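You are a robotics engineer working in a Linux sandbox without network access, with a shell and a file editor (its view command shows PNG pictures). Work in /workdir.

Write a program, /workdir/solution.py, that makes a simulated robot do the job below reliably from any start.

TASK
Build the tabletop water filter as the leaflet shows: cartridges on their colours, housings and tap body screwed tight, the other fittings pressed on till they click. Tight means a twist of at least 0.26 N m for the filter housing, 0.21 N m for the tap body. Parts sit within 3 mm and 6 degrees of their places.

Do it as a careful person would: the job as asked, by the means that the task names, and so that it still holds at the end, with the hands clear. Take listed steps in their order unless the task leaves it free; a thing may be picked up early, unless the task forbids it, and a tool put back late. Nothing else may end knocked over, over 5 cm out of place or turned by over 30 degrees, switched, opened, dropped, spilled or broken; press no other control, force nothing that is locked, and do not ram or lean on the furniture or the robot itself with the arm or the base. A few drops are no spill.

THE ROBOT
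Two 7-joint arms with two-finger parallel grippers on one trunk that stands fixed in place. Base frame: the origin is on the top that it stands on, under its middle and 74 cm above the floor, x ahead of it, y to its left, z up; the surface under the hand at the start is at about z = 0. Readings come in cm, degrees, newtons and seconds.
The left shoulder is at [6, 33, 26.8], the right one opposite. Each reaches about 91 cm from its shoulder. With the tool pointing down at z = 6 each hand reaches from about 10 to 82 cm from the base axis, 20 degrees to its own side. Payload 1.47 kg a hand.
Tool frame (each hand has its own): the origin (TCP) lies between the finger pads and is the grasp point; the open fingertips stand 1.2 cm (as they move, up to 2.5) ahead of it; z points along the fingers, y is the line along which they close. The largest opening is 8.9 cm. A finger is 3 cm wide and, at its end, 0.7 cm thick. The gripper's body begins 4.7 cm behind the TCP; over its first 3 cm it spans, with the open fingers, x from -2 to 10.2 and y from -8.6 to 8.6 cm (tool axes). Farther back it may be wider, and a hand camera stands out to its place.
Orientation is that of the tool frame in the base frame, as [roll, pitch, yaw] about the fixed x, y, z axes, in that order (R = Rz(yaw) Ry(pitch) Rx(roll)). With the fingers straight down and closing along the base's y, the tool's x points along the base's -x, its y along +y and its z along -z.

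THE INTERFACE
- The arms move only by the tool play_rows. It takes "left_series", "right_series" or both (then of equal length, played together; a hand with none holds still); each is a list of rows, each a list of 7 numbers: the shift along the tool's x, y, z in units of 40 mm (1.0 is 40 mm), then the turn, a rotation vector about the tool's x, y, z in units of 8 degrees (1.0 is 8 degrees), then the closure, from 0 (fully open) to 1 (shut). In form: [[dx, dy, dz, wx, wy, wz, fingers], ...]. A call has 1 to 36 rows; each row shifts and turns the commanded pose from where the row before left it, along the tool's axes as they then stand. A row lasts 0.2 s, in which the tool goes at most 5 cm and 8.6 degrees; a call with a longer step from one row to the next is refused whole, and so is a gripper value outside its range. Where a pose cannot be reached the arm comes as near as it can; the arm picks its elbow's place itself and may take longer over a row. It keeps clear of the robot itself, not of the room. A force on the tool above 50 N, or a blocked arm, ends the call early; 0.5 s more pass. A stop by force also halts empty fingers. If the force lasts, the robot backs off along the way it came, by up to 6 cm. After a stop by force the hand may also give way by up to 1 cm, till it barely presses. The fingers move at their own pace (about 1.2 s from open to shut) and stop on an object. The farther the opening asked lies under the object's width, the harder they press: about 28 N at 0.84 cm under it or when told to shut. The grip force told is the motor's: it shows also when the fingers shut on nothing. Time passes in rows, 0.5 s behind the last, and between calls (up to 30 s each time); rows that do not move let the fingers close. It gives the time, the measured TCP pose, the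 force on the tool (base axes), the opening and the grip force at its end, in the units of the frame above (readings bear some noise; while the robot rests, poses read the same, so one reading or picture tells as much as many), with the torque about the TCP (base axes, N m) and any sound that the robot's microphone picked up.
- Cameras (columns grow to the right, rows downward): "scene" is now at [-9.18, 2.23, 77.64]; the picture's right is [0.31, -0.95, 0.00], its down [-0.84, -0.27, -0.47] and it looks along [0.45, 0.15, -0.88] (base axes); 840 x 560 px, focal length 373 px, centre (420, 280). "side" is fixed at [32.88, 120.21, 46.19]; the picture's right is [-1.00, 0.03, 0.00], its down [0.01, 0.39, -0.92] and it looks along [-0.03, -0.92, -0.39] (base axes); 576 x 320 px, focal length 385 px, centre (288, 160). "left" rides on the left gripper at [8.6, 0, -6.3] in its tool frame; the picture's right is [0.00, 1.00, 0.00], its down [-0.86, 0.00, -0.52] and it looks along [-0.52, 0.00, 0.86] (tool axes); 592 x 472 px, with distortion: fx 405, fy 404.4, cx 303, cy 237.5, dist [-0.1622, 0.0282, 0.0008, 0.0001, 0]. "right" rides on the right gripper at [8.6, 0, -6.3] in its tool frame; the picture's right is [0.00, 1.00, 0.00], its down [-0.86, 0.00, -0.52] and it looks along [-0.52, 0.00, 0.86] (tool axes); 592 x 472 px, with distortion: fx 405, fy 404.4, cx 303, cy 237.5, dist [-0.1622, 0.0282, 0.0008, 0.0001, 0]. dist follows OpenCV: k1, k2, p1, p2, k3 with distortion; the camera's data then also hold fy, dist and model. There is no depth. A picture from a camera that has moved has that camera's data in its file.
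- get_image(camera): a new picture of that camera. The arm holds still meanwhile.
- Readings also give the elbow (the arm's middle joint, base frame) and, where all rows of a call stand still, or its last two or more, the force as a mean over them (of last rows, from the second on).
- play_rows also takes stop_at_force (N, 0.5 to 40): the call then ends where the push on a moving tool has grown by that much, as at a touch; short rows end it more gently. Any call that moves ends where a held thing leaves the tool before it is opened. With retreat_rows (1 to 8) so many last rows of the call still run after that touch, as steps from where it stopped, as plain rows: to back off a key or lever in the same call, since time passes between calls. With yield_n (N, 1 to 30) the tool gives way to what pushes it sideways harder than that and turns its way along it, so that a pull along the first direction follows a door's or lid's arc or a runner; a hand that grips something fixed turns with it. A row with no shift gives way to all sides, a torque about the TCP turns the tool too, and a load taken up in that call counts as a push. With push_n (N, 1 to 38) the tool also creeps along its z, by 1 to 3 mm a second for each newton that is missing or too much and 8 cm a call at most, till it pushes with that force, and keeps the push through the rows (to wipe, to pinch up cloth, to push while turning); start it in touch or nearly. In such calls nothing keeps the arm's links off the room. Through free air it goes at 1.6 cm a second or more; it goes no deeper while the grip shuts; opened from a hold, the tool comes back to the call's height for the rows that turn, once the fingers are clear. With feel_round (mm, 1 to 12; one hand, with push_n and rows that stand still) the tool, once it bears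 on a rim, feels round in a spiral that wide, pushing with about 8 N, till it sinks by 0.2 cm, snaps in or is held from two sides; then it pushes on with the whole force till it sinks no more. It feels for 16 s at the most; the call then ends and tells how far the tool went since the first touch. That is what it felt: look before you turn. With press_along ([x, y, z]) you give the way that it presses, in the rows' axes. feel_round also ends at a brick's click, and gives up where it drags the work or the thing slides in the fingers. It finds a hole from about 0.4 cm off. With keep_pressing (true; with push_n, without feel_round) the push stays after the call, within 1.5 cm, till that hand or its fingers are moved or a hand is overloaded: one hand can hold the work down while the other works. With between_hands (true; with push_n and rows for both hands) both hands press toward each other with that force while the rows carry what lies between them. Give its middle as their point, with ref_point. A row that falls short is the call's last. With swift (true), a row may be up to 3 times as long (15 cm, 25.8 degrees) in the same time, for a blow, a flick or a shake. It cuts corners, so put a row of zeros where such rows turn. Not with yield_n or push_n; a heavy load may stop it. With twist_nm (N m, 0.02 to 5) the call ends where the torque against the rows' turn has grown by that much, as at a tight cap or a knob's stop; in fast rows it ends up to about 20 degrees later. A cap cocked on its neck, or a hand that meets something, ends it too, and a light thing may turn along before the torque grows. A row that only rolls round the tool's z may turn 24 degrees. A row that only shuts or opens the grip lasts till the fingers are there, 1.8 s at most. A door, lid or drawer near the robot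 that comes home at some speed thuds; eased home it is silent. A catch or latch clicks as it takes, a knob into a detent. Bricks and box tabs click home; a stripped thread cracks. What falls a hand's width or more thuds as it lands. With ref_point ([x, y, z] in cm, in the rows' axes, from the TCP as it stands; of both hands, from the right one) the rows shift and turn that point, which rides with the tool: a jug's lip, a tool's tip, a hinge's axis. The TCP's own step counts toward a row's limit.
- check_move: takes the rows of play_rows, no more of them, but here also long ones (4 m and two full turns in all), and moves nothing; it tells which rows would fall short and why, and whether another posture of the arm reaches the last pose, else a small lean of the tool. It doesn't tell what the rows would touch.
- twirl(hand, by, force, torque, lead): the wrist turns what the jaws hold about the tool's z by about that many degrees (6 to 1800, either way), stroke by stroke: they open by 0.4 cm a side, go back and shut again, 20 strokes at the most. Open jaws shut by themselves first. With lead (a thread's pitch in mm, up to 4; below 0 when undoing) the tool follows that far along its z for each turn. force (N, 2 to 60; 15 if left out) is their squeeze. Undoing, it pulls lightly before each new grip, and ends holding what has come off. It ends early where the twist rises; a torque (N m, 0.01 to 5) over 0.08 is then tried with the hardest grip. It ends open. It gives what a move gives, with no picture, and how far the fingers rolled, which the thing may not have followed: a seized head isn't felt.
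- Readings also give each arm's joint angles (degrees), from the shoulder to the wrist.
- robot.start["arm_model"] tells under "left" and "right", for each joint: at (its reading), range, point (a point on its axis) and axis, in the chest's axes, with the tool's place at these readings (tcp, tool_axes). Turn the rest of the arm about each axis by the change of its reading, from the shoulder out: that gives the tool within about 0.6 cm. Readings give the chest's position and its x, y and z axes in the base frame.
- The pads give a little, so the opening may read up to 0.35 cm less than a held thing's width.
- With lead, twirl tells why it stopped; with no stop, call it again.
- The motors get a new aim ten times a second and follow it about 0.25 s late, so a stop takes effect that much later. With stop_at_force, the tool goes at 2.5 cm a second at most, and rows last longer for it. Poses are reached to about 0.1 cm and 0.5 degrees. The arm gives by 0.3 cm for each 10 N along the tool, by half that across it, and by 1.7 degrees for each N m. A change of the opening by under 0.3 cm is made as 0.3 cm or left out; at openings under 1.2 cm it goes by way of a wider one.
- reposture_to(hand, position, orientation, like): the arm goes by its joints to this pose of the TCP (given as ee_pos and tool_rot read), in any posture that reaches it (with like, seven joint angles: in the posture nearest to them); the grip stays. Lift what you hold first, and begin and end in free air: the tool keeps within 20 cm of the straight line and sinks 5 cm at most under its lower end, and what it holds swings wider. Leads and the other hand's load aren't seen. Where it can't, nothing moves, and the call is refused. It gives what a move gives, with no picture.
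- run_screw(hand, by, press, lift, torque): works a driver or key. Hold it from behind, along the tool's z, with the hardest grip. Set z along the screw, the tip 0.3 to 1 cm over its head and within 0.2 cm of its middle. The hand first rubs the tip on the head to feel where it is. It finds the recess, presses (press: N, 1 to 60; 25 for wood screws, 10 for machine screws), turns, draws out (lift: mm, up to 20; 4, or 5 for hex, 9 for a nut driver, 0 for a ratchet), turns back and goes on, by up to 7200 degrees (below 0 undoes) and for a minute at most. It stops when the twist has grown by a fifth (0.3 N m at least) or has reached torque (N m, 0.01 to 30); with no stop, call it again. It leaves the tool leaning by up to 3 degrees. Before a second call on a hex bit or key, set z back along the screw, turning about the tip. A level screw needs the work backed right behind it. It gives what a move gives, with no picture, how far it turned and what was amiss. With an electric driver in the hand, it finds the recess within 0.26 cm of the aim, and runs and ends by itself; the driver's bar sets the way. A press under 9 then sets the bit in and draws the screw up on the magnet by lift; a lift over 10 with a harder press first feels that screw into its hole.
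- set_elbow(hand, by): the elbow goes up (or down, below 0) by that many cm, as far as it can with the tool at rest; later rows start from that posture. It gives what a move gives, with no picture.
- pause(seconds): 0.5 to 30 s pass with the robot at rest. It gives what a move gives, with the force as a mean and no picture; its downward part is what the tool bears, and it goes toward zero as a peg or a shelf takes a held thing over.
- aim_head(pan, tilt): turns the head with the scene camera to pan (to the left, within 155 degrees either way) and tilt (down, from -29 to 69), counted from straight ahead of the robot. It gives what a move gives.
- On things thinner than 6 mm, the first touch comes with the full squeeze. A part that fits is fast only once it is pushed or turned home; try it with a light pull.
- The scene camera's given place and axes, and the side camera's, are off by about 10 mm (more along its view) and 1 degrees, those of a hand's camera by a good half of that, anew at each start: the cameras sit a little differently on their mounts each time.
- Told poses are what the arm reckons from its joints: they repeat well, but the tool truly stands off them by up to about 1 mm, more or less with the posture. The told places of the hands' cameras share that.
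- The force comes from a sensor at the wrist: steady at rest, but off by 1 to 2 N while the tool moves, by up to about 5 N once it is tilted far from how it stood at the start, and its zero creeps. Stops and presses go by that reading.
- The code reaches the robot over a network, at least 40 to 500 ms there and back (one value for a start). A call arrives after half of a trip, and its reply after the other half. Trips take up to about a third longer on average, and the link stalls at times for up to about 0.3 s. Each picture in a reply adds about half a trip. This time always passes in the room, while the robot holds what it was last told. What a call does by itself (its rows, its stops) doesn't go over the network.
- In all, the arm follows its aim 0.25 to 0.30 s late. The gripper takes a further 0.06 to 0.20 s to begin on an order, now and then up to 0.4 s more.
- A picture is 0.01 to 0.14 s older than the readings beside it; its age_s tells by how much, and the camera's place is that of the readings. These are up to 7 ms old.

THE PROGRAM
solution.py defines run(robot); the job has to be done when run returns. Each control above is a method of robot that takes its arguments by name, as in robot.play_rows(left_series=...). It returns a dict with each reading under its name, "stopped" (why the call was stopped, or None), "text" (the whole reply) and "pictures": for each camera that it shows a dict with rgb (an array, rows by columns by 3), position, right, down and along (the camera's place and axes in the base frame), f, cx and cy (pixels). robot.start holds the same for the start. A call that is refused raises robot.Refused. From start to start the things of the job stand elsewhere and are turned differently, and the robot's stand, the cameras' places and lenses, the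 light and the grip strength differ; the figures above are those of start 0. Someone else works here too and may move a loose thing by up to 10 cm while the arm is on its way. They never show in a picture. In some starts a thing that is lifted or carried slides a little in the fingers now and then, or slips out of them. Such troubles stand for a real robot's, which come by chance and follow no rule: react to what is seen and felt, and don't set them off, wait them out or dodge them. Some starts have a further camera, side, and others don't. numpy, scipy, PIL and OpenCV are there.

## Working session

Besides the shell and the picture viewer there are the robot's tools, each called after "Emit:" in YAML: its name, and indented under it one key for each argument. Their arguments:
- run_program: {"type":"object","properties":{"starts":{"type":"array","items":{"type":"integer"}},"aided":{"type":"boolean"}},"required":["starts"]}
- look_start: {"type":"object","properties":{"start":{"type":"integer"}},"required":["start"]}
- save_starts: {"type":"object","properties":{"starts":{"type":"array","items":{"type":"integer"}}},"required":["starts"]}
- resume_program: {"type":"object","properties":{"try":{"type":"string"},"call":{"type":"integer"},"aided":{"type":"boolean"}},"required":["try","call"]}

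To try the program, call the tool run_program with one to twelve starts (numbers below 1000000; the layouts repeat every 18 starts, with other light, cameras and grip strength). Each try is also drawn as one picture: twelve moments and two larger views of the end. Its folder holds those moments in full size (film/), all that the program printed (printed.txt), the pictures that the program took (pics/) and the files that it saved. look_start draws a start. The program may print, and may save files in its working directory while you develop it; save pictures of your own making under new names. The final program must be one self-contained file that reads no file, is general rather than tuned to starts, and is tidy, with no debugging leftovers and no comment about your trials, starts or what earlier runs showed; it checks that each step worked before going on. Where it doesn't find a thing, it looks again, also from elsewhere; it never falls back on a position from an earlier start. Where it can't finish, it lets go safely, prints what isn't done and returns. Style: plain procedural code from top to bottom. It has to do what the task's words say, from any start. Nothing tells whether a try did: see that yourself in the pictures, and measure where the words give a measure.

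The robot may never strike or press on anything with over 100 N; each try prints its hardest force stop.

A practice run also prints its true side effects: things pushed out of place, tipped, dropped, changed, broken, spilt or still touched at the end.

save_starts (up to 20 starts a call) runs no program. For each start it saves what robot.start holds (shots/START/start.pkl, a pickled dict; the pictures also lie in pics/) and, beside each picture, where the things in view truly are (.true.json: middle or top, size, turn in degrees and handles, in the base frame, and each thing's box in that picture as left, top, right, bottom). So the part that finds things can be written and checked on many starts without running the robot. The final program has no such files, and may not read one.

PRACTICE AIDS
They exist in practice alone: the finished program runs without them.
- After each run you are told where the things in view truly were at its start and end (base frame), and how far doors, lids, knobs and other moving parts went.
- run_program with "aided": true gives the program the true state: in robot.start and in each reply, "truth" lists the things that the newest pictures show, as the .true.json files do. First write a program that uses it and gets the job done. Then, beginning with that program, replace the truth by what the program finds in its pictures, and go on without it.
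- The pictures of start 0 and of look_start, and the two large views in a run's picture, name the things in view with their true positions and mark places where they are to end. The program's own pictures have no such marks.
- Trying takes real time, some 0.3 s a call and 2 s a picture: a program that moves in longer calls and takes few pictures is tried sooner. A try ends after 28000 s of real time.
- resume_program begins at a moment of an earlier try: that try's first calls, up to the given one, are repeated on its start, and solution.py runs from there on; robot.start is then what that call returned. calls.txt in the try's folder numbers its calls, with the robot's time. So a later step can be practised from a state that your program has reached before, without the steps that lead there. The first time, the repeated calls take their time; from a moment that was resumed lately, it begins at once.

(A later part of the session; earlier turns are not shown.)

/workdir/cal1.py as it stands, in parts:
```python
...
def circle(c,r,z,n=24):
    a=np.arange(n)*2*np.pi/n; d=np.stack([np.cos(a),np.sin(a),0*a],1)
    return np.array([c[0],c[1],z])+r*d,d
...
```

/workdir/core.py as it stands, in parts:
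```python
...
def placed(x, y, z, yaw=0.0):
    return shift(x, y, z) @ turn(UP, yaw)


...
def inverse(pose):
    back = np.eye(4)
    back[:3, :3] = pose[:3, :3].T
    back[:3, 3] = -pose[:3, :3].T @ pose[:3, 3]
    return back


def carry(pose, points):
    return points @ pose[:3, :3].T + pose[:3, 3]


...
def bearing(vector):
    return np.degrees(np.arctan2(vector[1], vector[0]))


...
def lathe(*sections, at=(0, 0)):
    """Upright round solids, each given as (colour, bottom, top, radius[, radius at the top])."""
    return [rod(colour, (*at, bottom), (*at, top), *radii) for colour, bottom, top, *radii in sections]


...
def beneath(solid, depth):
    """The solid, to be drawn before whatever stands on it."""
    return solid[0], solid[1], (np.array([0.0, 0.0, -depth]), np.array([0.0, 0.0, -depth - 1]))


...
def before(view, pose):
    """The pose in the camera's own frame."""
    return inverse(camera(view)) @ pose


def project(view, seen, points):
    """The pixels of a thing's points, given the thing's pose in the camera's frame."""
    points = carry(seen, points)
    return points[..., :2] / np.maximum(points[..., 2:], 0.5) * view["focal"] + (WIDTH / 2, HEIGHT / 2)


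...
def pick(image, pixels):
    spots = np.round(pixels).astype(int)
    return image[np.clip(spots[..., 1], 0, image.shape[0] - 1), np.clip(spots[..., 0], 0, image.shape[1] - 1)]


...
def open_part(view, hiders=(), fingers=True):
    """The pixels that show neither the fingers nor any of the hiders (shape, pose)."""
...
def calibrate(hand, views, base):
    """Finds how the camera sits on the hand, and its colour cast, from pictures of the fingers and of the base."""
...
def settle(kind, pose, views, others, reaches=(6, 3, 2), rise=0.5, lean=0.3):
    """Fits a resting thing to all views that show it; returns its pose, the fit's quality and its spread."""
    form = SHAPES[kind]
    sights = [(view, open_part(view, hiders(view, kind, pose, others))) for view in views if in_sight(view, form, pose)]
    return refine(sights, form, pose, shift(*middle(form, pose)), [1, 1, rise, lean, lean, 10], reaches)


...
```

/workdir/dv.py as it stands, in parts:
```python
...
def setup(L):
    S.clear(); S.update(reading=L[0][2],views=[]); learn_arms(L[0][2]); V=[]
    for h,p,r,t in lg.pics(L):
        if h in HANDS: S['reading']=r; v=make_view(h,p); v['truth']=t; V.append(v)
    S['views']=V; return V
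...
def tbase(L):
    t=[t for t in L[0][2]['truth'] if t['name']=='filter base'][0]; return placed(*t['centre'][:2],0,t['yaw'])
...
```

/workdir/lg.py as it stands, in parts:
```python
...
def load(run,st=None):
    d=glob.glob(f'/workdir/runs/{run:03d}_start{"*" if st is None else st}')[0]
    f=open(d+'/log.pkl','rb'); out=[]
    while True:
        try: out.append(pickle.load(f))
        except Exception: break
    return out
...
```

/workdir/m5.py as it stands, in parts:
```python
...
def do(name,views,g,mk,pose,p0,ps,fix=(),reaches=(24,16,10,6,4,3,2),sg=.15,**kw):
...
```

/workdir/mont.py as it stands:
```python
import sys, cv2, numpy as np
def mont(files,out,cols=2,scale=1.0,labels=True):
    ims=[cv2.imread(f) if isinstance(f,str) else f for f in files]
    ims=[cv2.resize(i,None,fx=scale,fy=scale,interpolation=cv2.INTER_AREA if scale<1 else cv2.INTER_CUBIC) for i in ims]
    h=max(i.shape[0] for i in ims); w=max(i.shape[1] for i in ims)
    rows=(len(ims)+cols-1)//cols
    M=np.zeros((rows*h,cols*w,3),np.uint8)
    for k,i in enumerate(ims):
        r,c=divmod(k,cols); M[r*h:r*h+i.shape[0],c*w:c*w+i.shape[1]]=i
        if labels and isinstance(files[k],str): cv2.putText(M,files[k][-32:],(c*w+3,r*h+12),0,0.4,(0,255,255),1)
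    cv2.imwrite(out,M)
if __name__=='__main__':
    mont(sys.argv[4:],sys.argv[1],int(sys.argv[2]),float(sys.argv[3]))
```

View /workdir/v/a.png

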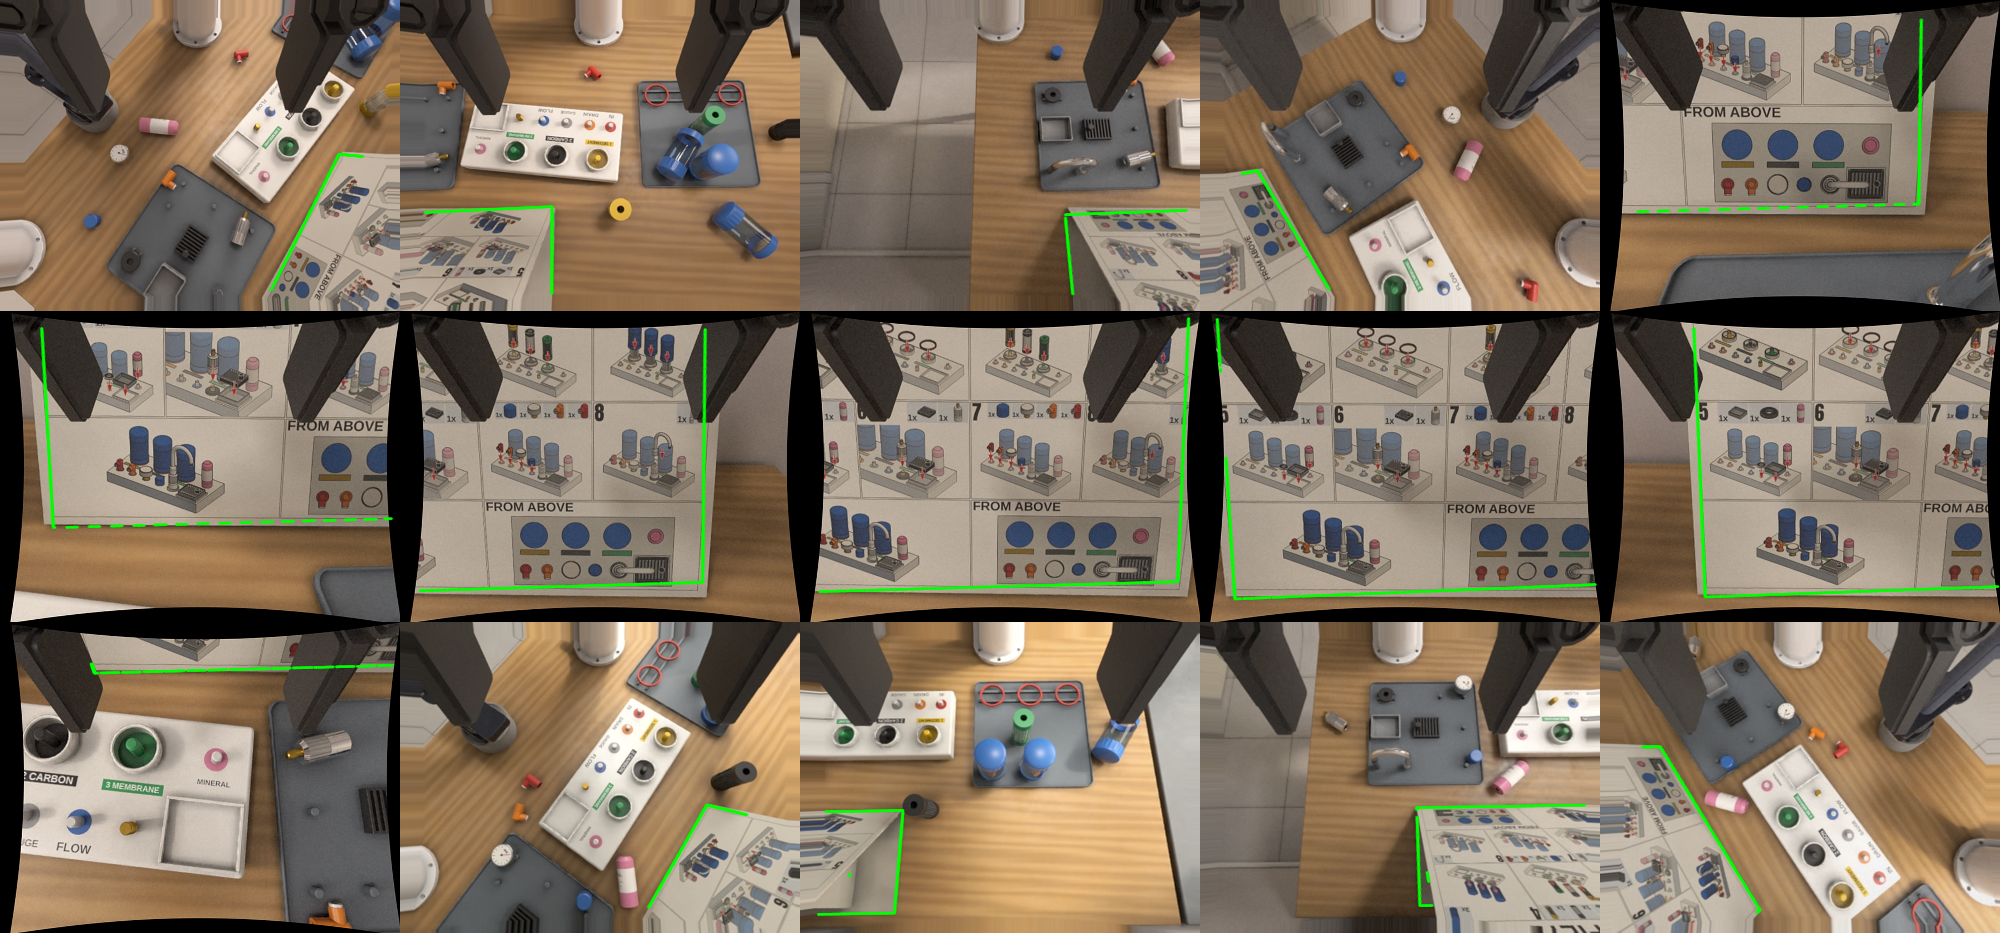

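```bash
cd /workdir && cat > t6.py <<'EOF'
from dv import *
def rect(v,pose,o,w,h,ppc):
    xs=(np.arange(int(w*ppc))+.5)/ppc-w/2; ys=h/2-(np.arange(int(h*ppc))+.5)/ppc
    X=np.stack(np.broadcast_arrays(o[0]+xs[None],o[1]+ys[:,None],np.array(o[2])),-1)
    uv=project(v,before(v,pose),X).astype(np.float32); im=cv2.remap(v['image'],uv,None,cv2.INTER_CUBIC).astype(np.float32)
    m=pick(open_part(v),uv); im[~m]=np.nan; return im/np.nanmedian(im)*100
A={0:[],1:[],2:[]}
for st in range(12):
    L=lg.load(6,st); V=setup(L); T=L[0][2]['truth']; calibrate('right',V[8:11],tbase(L)); calibrate('left',V[11:14],tbase(L))
    g=[t for t in T if t['name']=='drip grid'][0]; gp=settle('drip grid',placed(*g['centre'][:2],.5,g['yaw']),V,[])[0]; gp=placed(*gp[:2,3],0,bearing(gp[:3,0]))
    R=[settle('ring',placed(*t['centre'][:2],1.2),V,[])[0][:3,3] for t in T if t['name']=='sealing ring']; rp=placed(*R[1][:2],0,bearing(R[2]-R[0]))
    w=[t for t in T if t['name']=='tap washer'][0]
    print(st,carry(inverse(gp),np.array(w['centre'])),round(bearing(gp[:3,0])),round(bearing(rp[:3,0])),end=' | ')
    for i in (6,7):
        A[0].append(rect(V[i],gp,(0,0,.7),30,30,22)); A[1].append(rect(V[i],gp,(0,0,1.5),30,30,22))
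    for i in (2,3): A[2].append(rect(V[i],rp,(0,8,1.0),30,30,22))
ims=[]
for k in A:
    im=np.nan_to_num(np.clip(np.nanmedian(A[k],0)*1.4,0,255))[...,::-1].astype(np.uint8).copy()
    for j in range(0,31,5): 
        for i in range(0,31): cv2.circle(im,(j*22,i*22),1,(0,0,255),-1); cv2.circle(im,(i*22,j*22),1,(0,0,255),-1)
    ims.append(im)
mont(ims,'v/a.png',3)
EOF
python3 t6.py 2>/dev/null
```

```text
0 [ 9.29 -8.33  1.5 ] -88 -90 | 1 [ 9.38 -8.33  1.5 ] -90 -90 | 2 [ 9.28 -8.24  1.5 ] -88 -90 | 3 [ 9.35 -8.36  1.5 ] -89 -90 | 4 [ 9.24 -8.35  1.5 ] -90 -90 | 5 [ 9.33 -8.4   1.5 ] -94 -91 | 6 [ 9.43 -8.36  1.5 ] -89 -90 | 7 [ 9.16 -8.45  1.5 ] -91 -89 | 8 [ 9.29 -8.3   1.5 ] -95 -90 | 9 [ 9.24 -8.4   1.5 ] -90 -90 | 10 [ 9.29 -8.45  1.5 ] -90 -90 | 11 [ 9.15 -8.55  1.5 ] -92 -87 | 
```

View /workdir/v/a.png

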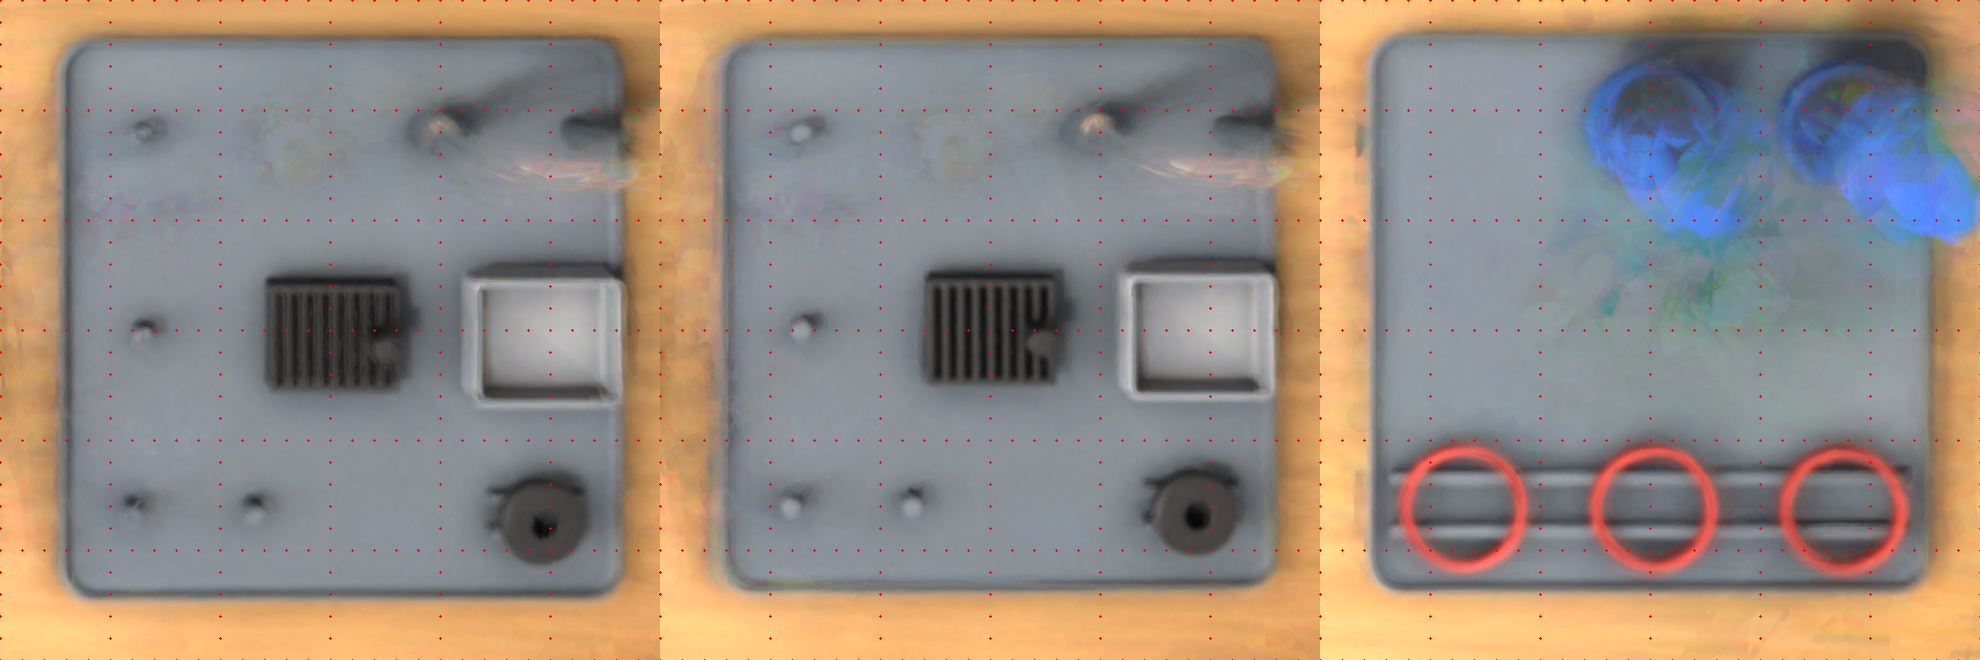

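```bash
cd /workdir && cat > m11.py <<'EOF'
from m5 import *
def slab(c,half,z0,z1,r=1.3):
    P=[(sx*(half-r)+r*np.cos(a),sy*(half-r)+r*np.sin(a),z) for (sx,sy),a0 in (((1,1),0),((-1,1),90),((-1,-1),180),((1,-1),270)) for a in np.radians(a0+np.arange(0,91,18)) for z in (z0,z1)]
    return beneath((c,np.array(P),None),200)
def tray(g):
    s=[slab('tray',g.half,0,g.h)]
    for at in ((g.ax,g.ay),(g.bx,g.by),(g.cx,g.cy),(g.dx,g.dy)): s+=lathe(('peg',.5,g.ph,g.pr),at=at)
    s+=lathe(('post',.5,g.oh,g.orr),at=(g.ox,g.oy))
    return s
do('tray','tray0 wash0 or0 or1 tap0 tap1 spout0 grid0 well0',dict(half=12.7,h=.75,ax=-9.15,ay=8.45,bx=-9.15,by=-.45,cx=-9.55,cy=-8.55,dx=-4.15,dy=-8.45,ph=1.5,pr=.45,ox=10.65,oy=8.65,oh=5.6,orr=.68),tray,lambda x,y,z,a:placed(x,y,z,a),[35.3,-11.65,.12,-88.3],[.2,.2,.02,1],reaches=(8,6,4,3,2))
mont(ims,'v/a.png',4)
EOF
python3 m11.py
```

```text
n 2559 good 0.56 med 0.34
tray {'half': 12.63, 'h': 0.86, 'ax': -8.95, 'ay': 8.59, 'bx': -9.03, 'by': -0.37, 'cx': -9.54, 'cy': -8.39, 'dx': -4.03, 'dy': -8.41, 'ph': 1.57, 'pr': 0.48, 'ox': 10.71, 'oy': 8.54, 'oh': 5.51, 'orr': 0.69} [ 35.163 -11.625   0.134 -88.279]
```

```bash
cd /workdir; ls; wc -l src/*.py
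```

```text
__pycache__
build.py
cal1.pkl
cal1.py
core.py
dev.py
dv.py
fake.py
kin0.py
lg.py
lib0.py
m1.pkl
m1.py
m10.py
m11.py
m2.pkl
m2.py
m3.py
m4.py
m5.py
m6.py
m7.py
m8.py
m9.pkl
m9.py
mont.py
ortho.py
ov.py
pics
runs
shots
solution.py
src
start0
t1.py
t2.py
t3.py
t4.py
t5.py
t6.py
u.py
v
vis0.py
x
   84 src/10_head.py
  139 src/20_arm.py
  142 src/30_move.py
  128 src/40_shapes.py
  236 src/50_see.py
  160 src/60_find.py
  889 total
```

```bash
cd /workdir; cat src/10_head.py src/20_arm.py src/30_move.py
```

```text
"""Builds the tabletop water filter as its leaflet shows.

Lengths are in cm and angles in degrees. Poses are 4 x 4 matrices in the robot's base frame.
"""
import cv2
import numpy as np
from scipy.spatial.transform import Rotation

HANDS = ("left", "right")
SIDE = {"left": 1, "right": -1}
OTHER = {"left": "right", "right": "left"}
FULL_OPEN = 8.89
UP = np.array([0.0, 0.0, 1.0])

S = {}  # all that the program knows at the moment


class Trouble(Exception):
    """A step did not work."""


# ---------------------------------------------------------------- poses

def turn(axis, degrees):
    """The pose that turns about an axis through the origin."""
    x, y, z = np.asarray(axis, float) / np.linalg.norm(axis)
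    k = np.array([[0, -z, y], [z, 0, -x], [-y, x, 0]])
    pose = np.eye(4)
    pose[:3, :3] += np.sin(np.radians(degrees)) * k + (1 - np.cos(np.radians(degrees))) * k @ k
    return pose


def shift(x, y, z):
    pose = np.eye(4)
    pose[:3, 3] = x, y, z
    return pose


def placed(x, y, z, yaw=0.0):
    return shift(x, y, z) @ turn(UP, yaw)


def raised(pose, height):
    return shift(0, 0, height) @ pose


def inverse(pose):
    back = np.eye(4)
    back[:3, :3] = pose[:3, :3].T
    back[:3, 3] = -pose[:3, :3].T @ pose[:3, 3]
    return back


def carry(pose, points):
    return points @ pose[:3, :3].T + pose[:3, 3]


def nudged(pose, change):
    """The pose shifted by change[:3] and turned by the rotation vector change[3:], in its own axes."""
    step = shift(*change[:3])
    step[:3, :3] = cv2.Rodrigues(np.radians(np.asarray(change[3:], float)))[0]
    return pose @ step


def turn_vector(matrix):
    return np.degrees(cv2.Rodrigues(np.ascontiguousarray(matrix[:3, :3]))[0].ravel())


def wrap(degrees):
    return (degrees + 180) % 360 - 180


def bearing(vector):
    return np.degrees(np.arctan2(vector[1], vector[0]))


def heading(degrees):
    return np.array([np.cos(np.radians(degrees)), np.sin(np.radians(degrees)), 0.0])


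def pointing_down(point, yaw, tilt=0.0):
    """A tool pose with the camera's side toward yaw; tilt lifts that side."""
    return placed(*point, yaw) @ turn((0, 1, 0), -tilt) @ np.diag([1.0, -1.0, -1.0, 1.0])


# ---------------------------------------------------------------- the robot's shape

def tool(hand):
    pose = shift(*S["reading"][hand + "_ee_pos"])
    pose[:3, :3] = Rotation.from_euler("xyz", S["reading"][hand + "_tool_rot"], degrees=True).as_matrix()
    return pose


def joints(hand):
    return np.array(S["reading"][hand + "_joint angles"], float)


def opening(hand):
    return S["reading"][hand + "_opening"]


def force(hand):
    return np.array(S["reading"][hand + "_contact_force"], float)


def fingertip(width):
    """How far the fingertips stand ahead of the TCP at this opening."""
    return np.sqrt(5.5 ** 2 - (width / 2 - 0.9) ** 2) - 3.0


def learn_arms(start):
    for hand in HANDS:
        model = start["arm_model"][hand]
        chest = np.array(start["chest position"], float)
        axes = np.array(model["axis"], float)
        axes /= np.linalg.norm(axes, axis=1)[:, None]
        rest = shift(*(model["tcp"] + chest))
        rest[:3, :3] = Rotation.from_matrix(np.array(model["tool_axes"]).T).as_matrix()
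        cross = np.array([[[0, -z, y], [z, 0, -x], [-y, x, 0]] for x, y, z in axes])
        S[hand] = {"at": np.array(model["at"]), "range": np.array(model["range"]), "rest": rest,
                   "points": np.array(model["point"]) + chest, "axes": axes, "cross": cross,
                   "grip": FULL_OPEN, "load": None, "mount": MOUNT, "bias": np.eye(4),
                   "finger margin": 90, "white": np.array([1.03, 1, 0.96], np.float32)}


def forward(hand, angles):
    """The tool's pose and each joint's point and axis at these joint angles."""
    arm = S[hand]
    change = np.radians(angles - arm["at"])[:, None, None]
    turns = np.eye(3) + np.sin(change) * arm["cross"] + (1 - np.cos(change)) * (arm["cross"] @ arm["cross"])
    steps = np.zeros((7, 4, 4))
    steps[:, :3, :3], steps[:, 3, 3] = turns, 1
    steps[:, :3, 3] = arm["points"] - np.einsum("nij,nj->ni", turns, arm["points"])
    for k in range(1, 7):
        steps[k] = steps[k - 1] @ steps[k]
    points = np.einsum("nij,nj->ni", steps[:, :3, :3], arm["points"]) + steps[:, :3, 3]
    return steps[6] @ arm["rest"], points, np.einsum("nij,nj->ni", steps[:, :3, :3], arm["axes"])


def solve(hand, angles, goal, rounds=6):
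    """The joint angles nearest to the given ones that reach the goal, or None."""
    for _ in range(rounds):
        pose, points, axes = forward(hand, angles)
        miss = np.r_[(goal[:3, 3] - pose[:3, 3]) / 30, np.radians(turn_vector(goal @ inverse(pose)))]
        size = np.linalg.norm(miss)
        if size < 0.004:
            return angles
        arms = (pose[:3, 3] - points) / 30
        sweep = axes[:, [1, 2, 0]] * arms[:, [2, 0, 1]] - axes[:, [2, 0, 1]] * arms[:, [1, 2, 0]]
        jacobian = np.hstack([sweep, axes])
        step = jacobian @ np.linalg.solve(jacobian.T @ jacobian + 5e-4 * np.eye(6), miss)
        angles = angles + np.degrees(step * min(1, 0.5 / np.abs(step).max()))
    return None


def joint_margin(hand, angles):
    low, high = S[hand]["range"].T
    return min((angles - low).min(), (high - angles).min())


def arm_balls(hand, angles):
    """Balls (x, y, z, radius) that hold the arm: 9 for column and shoulder, 7 to the elbow, 9 to the flange."""
    pose, points, axes = forward(hand, angles)
    shoulder, elbow, wrist = points[1], points[3], points[4]
    upper = (points[2] - shoulder) / np.linalg.norm(points[2] - shoulder)
    fore = axes[4] * np.sign(axes[4] @ (wrist - elbow))
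    bulge = -SIDE[hand] * axes[1]
    balls = [(shoulder - UP * 24.8, 6.0), (shoulder - UP * 19, 5.0), (shoulder - UP * 14, 5.0),
             (shoulder - UP * 9, 5.3), (shoulder - UP * 3, 5.5), (shoulder, 5.8),
             (shoulder + 7 * bulge, 6.0), (shoulder + 8 * bulge + 7 * upper, 5.5),
             (shoulder + 6 * bulge + 13 * upper, 5.5)]
    balls += [(shoulder + k * upper, 5.5) for k in (12, 18, 24)]
    balls += [(elbow + k * axes[3], 5.5) for k in (-5, 0, 5)] + [(wrist - 30 * fore, 5.5)]
    balls += [(wrist - k * fore, 5.0) for k in (24, 18, 12, 6, 0)]
    balls += [((wrist + pose[:3, 3] - 24.7 * pose[:3, 2]) / 2, 5.0)]
    balls += [(pose[:3, 3] - k * pose[:3, 2], 4.4) for k in (25, 20, 15)]
    return pose, np.array([[*centre, radius] for centre, radius in balls])


MAST = np.array([[0, 0, 2, 6.8], [0, 0, 6, 6.5], [0, 0, 10, 6.0], [5, 0, 10.5, 3.5]]
                + [[-0.15 * k, 0, 11 + k, 3.5] for k in range(5, 66, 5)], float)


def gripper_points(width):
    """Points on the gripper's skin in the tool frame: those of the fingers, and those of the rest."""
    tip, half = fingertip(width), width / 2
    fingers = [(x, side * (half + out), tip - back)
               for back, thick in ((0, 0.7), (0.7, 0.75), (1.5, 0.85), (2.5, 1.0), (3.5, 1.25), (4.6, 1.9))
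               for x in (-1.5, -0.75, 0, 0.75, 1.5) for out in (0, thick) for side in (-1, 1)]
    rest = [(x, side * (half + out), tip - back)
            for back, out in ((5.4, 2.9), (6.1, 3.6), (7.0, 4.1), (8.5, 4.1), (6.1, 2.0))
            for x in (-1.7, 0, 1.7) for side in (-1, 1)]
    rest += [(x, y, -4.7) for x in (-2, 0, 2) for y in (-3, -1.5, 0, 1.5, 3)]
    for z, wide, long in ((-7.7, 2.4, 5.0), (-9.5, 3.3, 5.2), (-12, 3.9, 4.6)):
        rest += [(wide * np.cos(a), long * np.sin(a), z) for a in np.radians(np.arange(0, 360, 22.5))]
    rest += [(x, y, z) for x, z in ((7.2, -7.2), (8.7, -6.0), (10.2, -5.0), (10.8, -7.0), (8.5, -8.8))
             for y in (-1.8, 0, 1.8)]
    rest += [(x, 0, z) for x, z in ((6.5, -9.5), (5.0, -11.0))]
    return np.array(fingers, float), np.array(rest, float)


def hand_points(width, load=None):
    return np.vstack(gripper_points(width) + (() if load is None else (load,)))


def standing_balls(hand, angles):
    """Balls round an arm that stands still, with its gripper."""
    pose, balls = arm_balls(hand, angles)
    spots = np.array([(0, 0, -9, 5), (0, 5, -5, 4), (0, -5, -5, 4), (0, 4, 0, 2.5), (0, -4, 0, 2.5), (9, 0, -7, 3)], float)
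    return np.vstack([balls, np.c_[carry(pose, spots[:, :3]), spots[:, 3]]])


def self_gap(hand, angles, points, others):
    """The least distance of the arm and the given tool points from the rest of the robot, and the arm's balls."""
    pose, balls = arm_balls(hand, angles)
    skin = carry(pose, points)
    fixed = np.vstack([others, balls[:12]])
    gap = (np.linalg.norm(skin[:, None] - fixed[:, :3], axis=2) - fixed[:, 3]).min()
    for moving, still in ((balls[9:], others), (balls[19:], balls[:9])):
        apart = np.linalg.norm(moving[:, None, :3] - still[:, :3], axis=2) - moving[:, 3:] - still[:, 3]
        gap = min(gap, apart.min())
    return gap, balls


# ---------------------------------------------------------------- moving

CELL, MAP_CORNER, MAP_SHAPE = 0.25, np.array([-60.0, -120.0]), (640, 960)
TRAVEL_HEIGHT = 12.5  # what travels stays above every loose thing


def cells(points):
    index = ((points[..., :2] - MAP_CORNER) / CELL).astype(int)
    return np.clip(index[..., 0], 0, MAP_SHAPE[0] - 1), np.clip(index[..., 1], 0, MAP_SHAPE[1] - 1)


def widened(heights, margin):
    size = 2 * int(round(margin / CELL)) + 1
    return cv2.dilate(heights, cv2.getStructuringElement(cv2.MORPH_ELLIPSE, (size, size)))


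def headroom(heights, points):
    """How far the points stay above the height map at the least (over the last axis of a stack)."""
    return (points[..., 2] - heights[cells(points)]).min(axis=-1)


def polar(hand, pose):
    """A pose as bearing and distance from the shoulder, height, lean (two numbers) and yaw, both from the bearing."""
    offset = pose[:3, 3] - S[hand]["points"][1]
    local = turn(UP, -bearing(offset)) @ pose
    lean = np.cross(-UP, local[:3, 2])
    angle = np.degrees(np.arctan2(np.linalg.norm(lean), -local[2, 2]))
    lean *= angle / max(np.linalg.norm(lean), 1e-9)
    yaw = bearing((nudged(np.eye(4), np.r_[0, 0, 0, -lean]) @ local)[:3, 0])
    return np.array([bearing(offset), np.hypot(*offset[:2]), pose[2, 3], lean[0], lean[1], yaw])


def from_polar(hand, values):
    around, distance, height, lean_x, lean_y, yaw = values
    x, y, _ = S[hand]["points"][1] + distance * heading(around)
    return nudged(placed(x, y, height, around), (0, 0, 0, lean_x, lean_y, 0)) @ pointing_down((0, 0, 0), yaw)


def line(start, goal, step=4.8):
    """Poses on the straight way to the goal, a row apart."""
    way, rotation = goal[:3, 3] - start[:3, 3], turn_vector(inverse(start) @ goal)
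    count = int(np.ceil(max(np.linalg.norm(way) / step, np.linalg.norm(rotation) / 8.4, 1)))
    return [shift(*(way * k / count)) @ nudged(start, np.r_[0, 0, 0, rotation * k / count])
            for k in range(1, count + 1)]


def arc(hand, first, last, bow):
    """Poses on a way round the shoulder between two polar places, a row apart; bow widens its middle."""
    def at(part):
        return from_polar(hand, first + part * (last - first) + [0, bow * np.sin(np.pi * part), 0, 0, 0, 0])
    parts = np.linspace(0, 1, 13)
    poses = [at(part) for part in parts]
    rows = [max(np.linalg.norm(b[:3, 3] - a[:3, 3]) / 4.6, np.linalg.norm(turn_vector(inverse(a) @ b)) / 8.1) + 1e-6
            for a, b in zip(poses, poses[1:])]
    total = np.r_[0, np.cumsum(rows)]
    return [at(part) for part in np.interp(np.linspace(0, total[-1], int(total[-1]) + 2), total, parts)]


def follow(hand, angles, poses, points, others, heights, gap=1.0):
    """The joint angles after going through the poses, or None where the arm cannot or would touch something."""
    for pose in poses:
        angles = solve(hand, angles, pose)
        if angles is None or joint_margin(hand, angles) < 4:
            return None
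        apart, balls = self_gap(hand, angles, points, others)
        if apart < gap or headroom(heights, balls[12:, :3] - balls[12:, 3:] * UP) < 0.5:
            return None
    return angles


def rest_of_robot(hand):
    return np.vstack([MAST, standing_balls(OTHER[hand], joints(OTHER[hand]))])


def route(hand, start, angles, goal, points, room, others):
    """A free way up, round and down to the goal: its poses and the joint angles at its end, or None."""
    first, last = polar(hand, start), polar(hand, goal)
    roll_sense = np.sign(S[hand]["axes"][6] @ S[hand]["rest"][:3, 2])
    change = wrap(last[5] - first[5]) + np.array([0, 360, -360])
    change = change[np.argsort(np.abs(angles[6] - roll_sense * change))[:2]]
    short = np.linalg.norm(goal[:2, 3] - start[:2, 3]) < 6
    for twist in sorted(change[np.abs(angles[6] - roll_sense * change) < 215], key=abs):
        last[5] = first[5] + twist
        for bow, extra in ((0, 0), (12, 0), (0, 8), (-10, 0), (20, 6)):
            level = arc(hand, first, last, bow)
            swept = np.array([carry(pose, points) for pose in level])
            floor = np.maximum(room["wide"][cells(swept)] + 1.5, 0 if short else TRAVEL_HEIGHT)
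            lift = (floor - swept[..., 2]).max(axis=1)
            lift = np.maximum(lift, 0) + extra
            tops = np.array([pose[2, 3] for pose in level]) + lift
            tops = np.minimum(np.maximum.accumulate(tops), np.maximum.accumulate(tops[::-1])[::-1])
            for k in range(1, len(tops)):
                tops[k] = max(tops[k], tops[k - 1] - 1.2)
                tops[-k - 1] = max(tops[-k - 1], tops[-k] - 1.2)
            poses = [start]
            for pose in [raised(pose, top - pose[2, 3]) for pose, top in zip(level, tops)] + [goal]:
                if np.abs(pose - poses[-1]).max() > 1e-3:
                    poses += line(poses[-1], pose, 4.95)
            end = follow(hand, angles, poses[1:], points[::3], others, room["widest"])
            if end is not None:
                return poses[1:] or [goal], end
    return None


def command(name, **arguments):
    """Calls one of the robot's controls and keeps its readings."""
    S["reading"] = getattr(S["robot"], name)(**arguments)
    return S["reading"]


def rows_through(start, poses, width):
    rows = []
    for pose in poses:
        step = inverse(start) @ pose
        closure = np.clip(1 - width / FULL_OPEN, 0, 1)
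        rows.append([float(value) for value in (*step[:3, 3] / 4, *turn_vector(step) / 8, closure)])
        start = pose
    return rows


def play(hand, poses, **options):
    """Takes the tool through the poses; returns why it stopped early, or None."""
    for first in range(0, len(poses), 34):
        part = poses[first:first + 34]
        part = line(tool(hand), part[0], 4.98) + part[1:]
        reply = command("play_rows", **{hand + "_series": rows_through(tool(hand), part, S[hand]["grip"])}, **options)
        if reply["stopped"]:
            return reply["stopped"]
    return None


def travel(hand, goal):
    """Takes the tool to the goal through free air."""
    points = hand_points(max(S[hand]["grip"], opening(hand)), S[hand]["load"])
    way = route(hand, tool(hand), joints(hand), goal, points, S["room"], rest_of_robot(hand))
    if way is None:
        raise Trouble("no free way for the %s hand" % hand)
    stopped = play(hand, way[0])
    if stopped or np.linalg.norm(tool(hand)[:3, 3] - goal[:3, 3]) > 0.6:
        raise Trouble("the %s hand did not get there: %s" % (hand, stopped))
```

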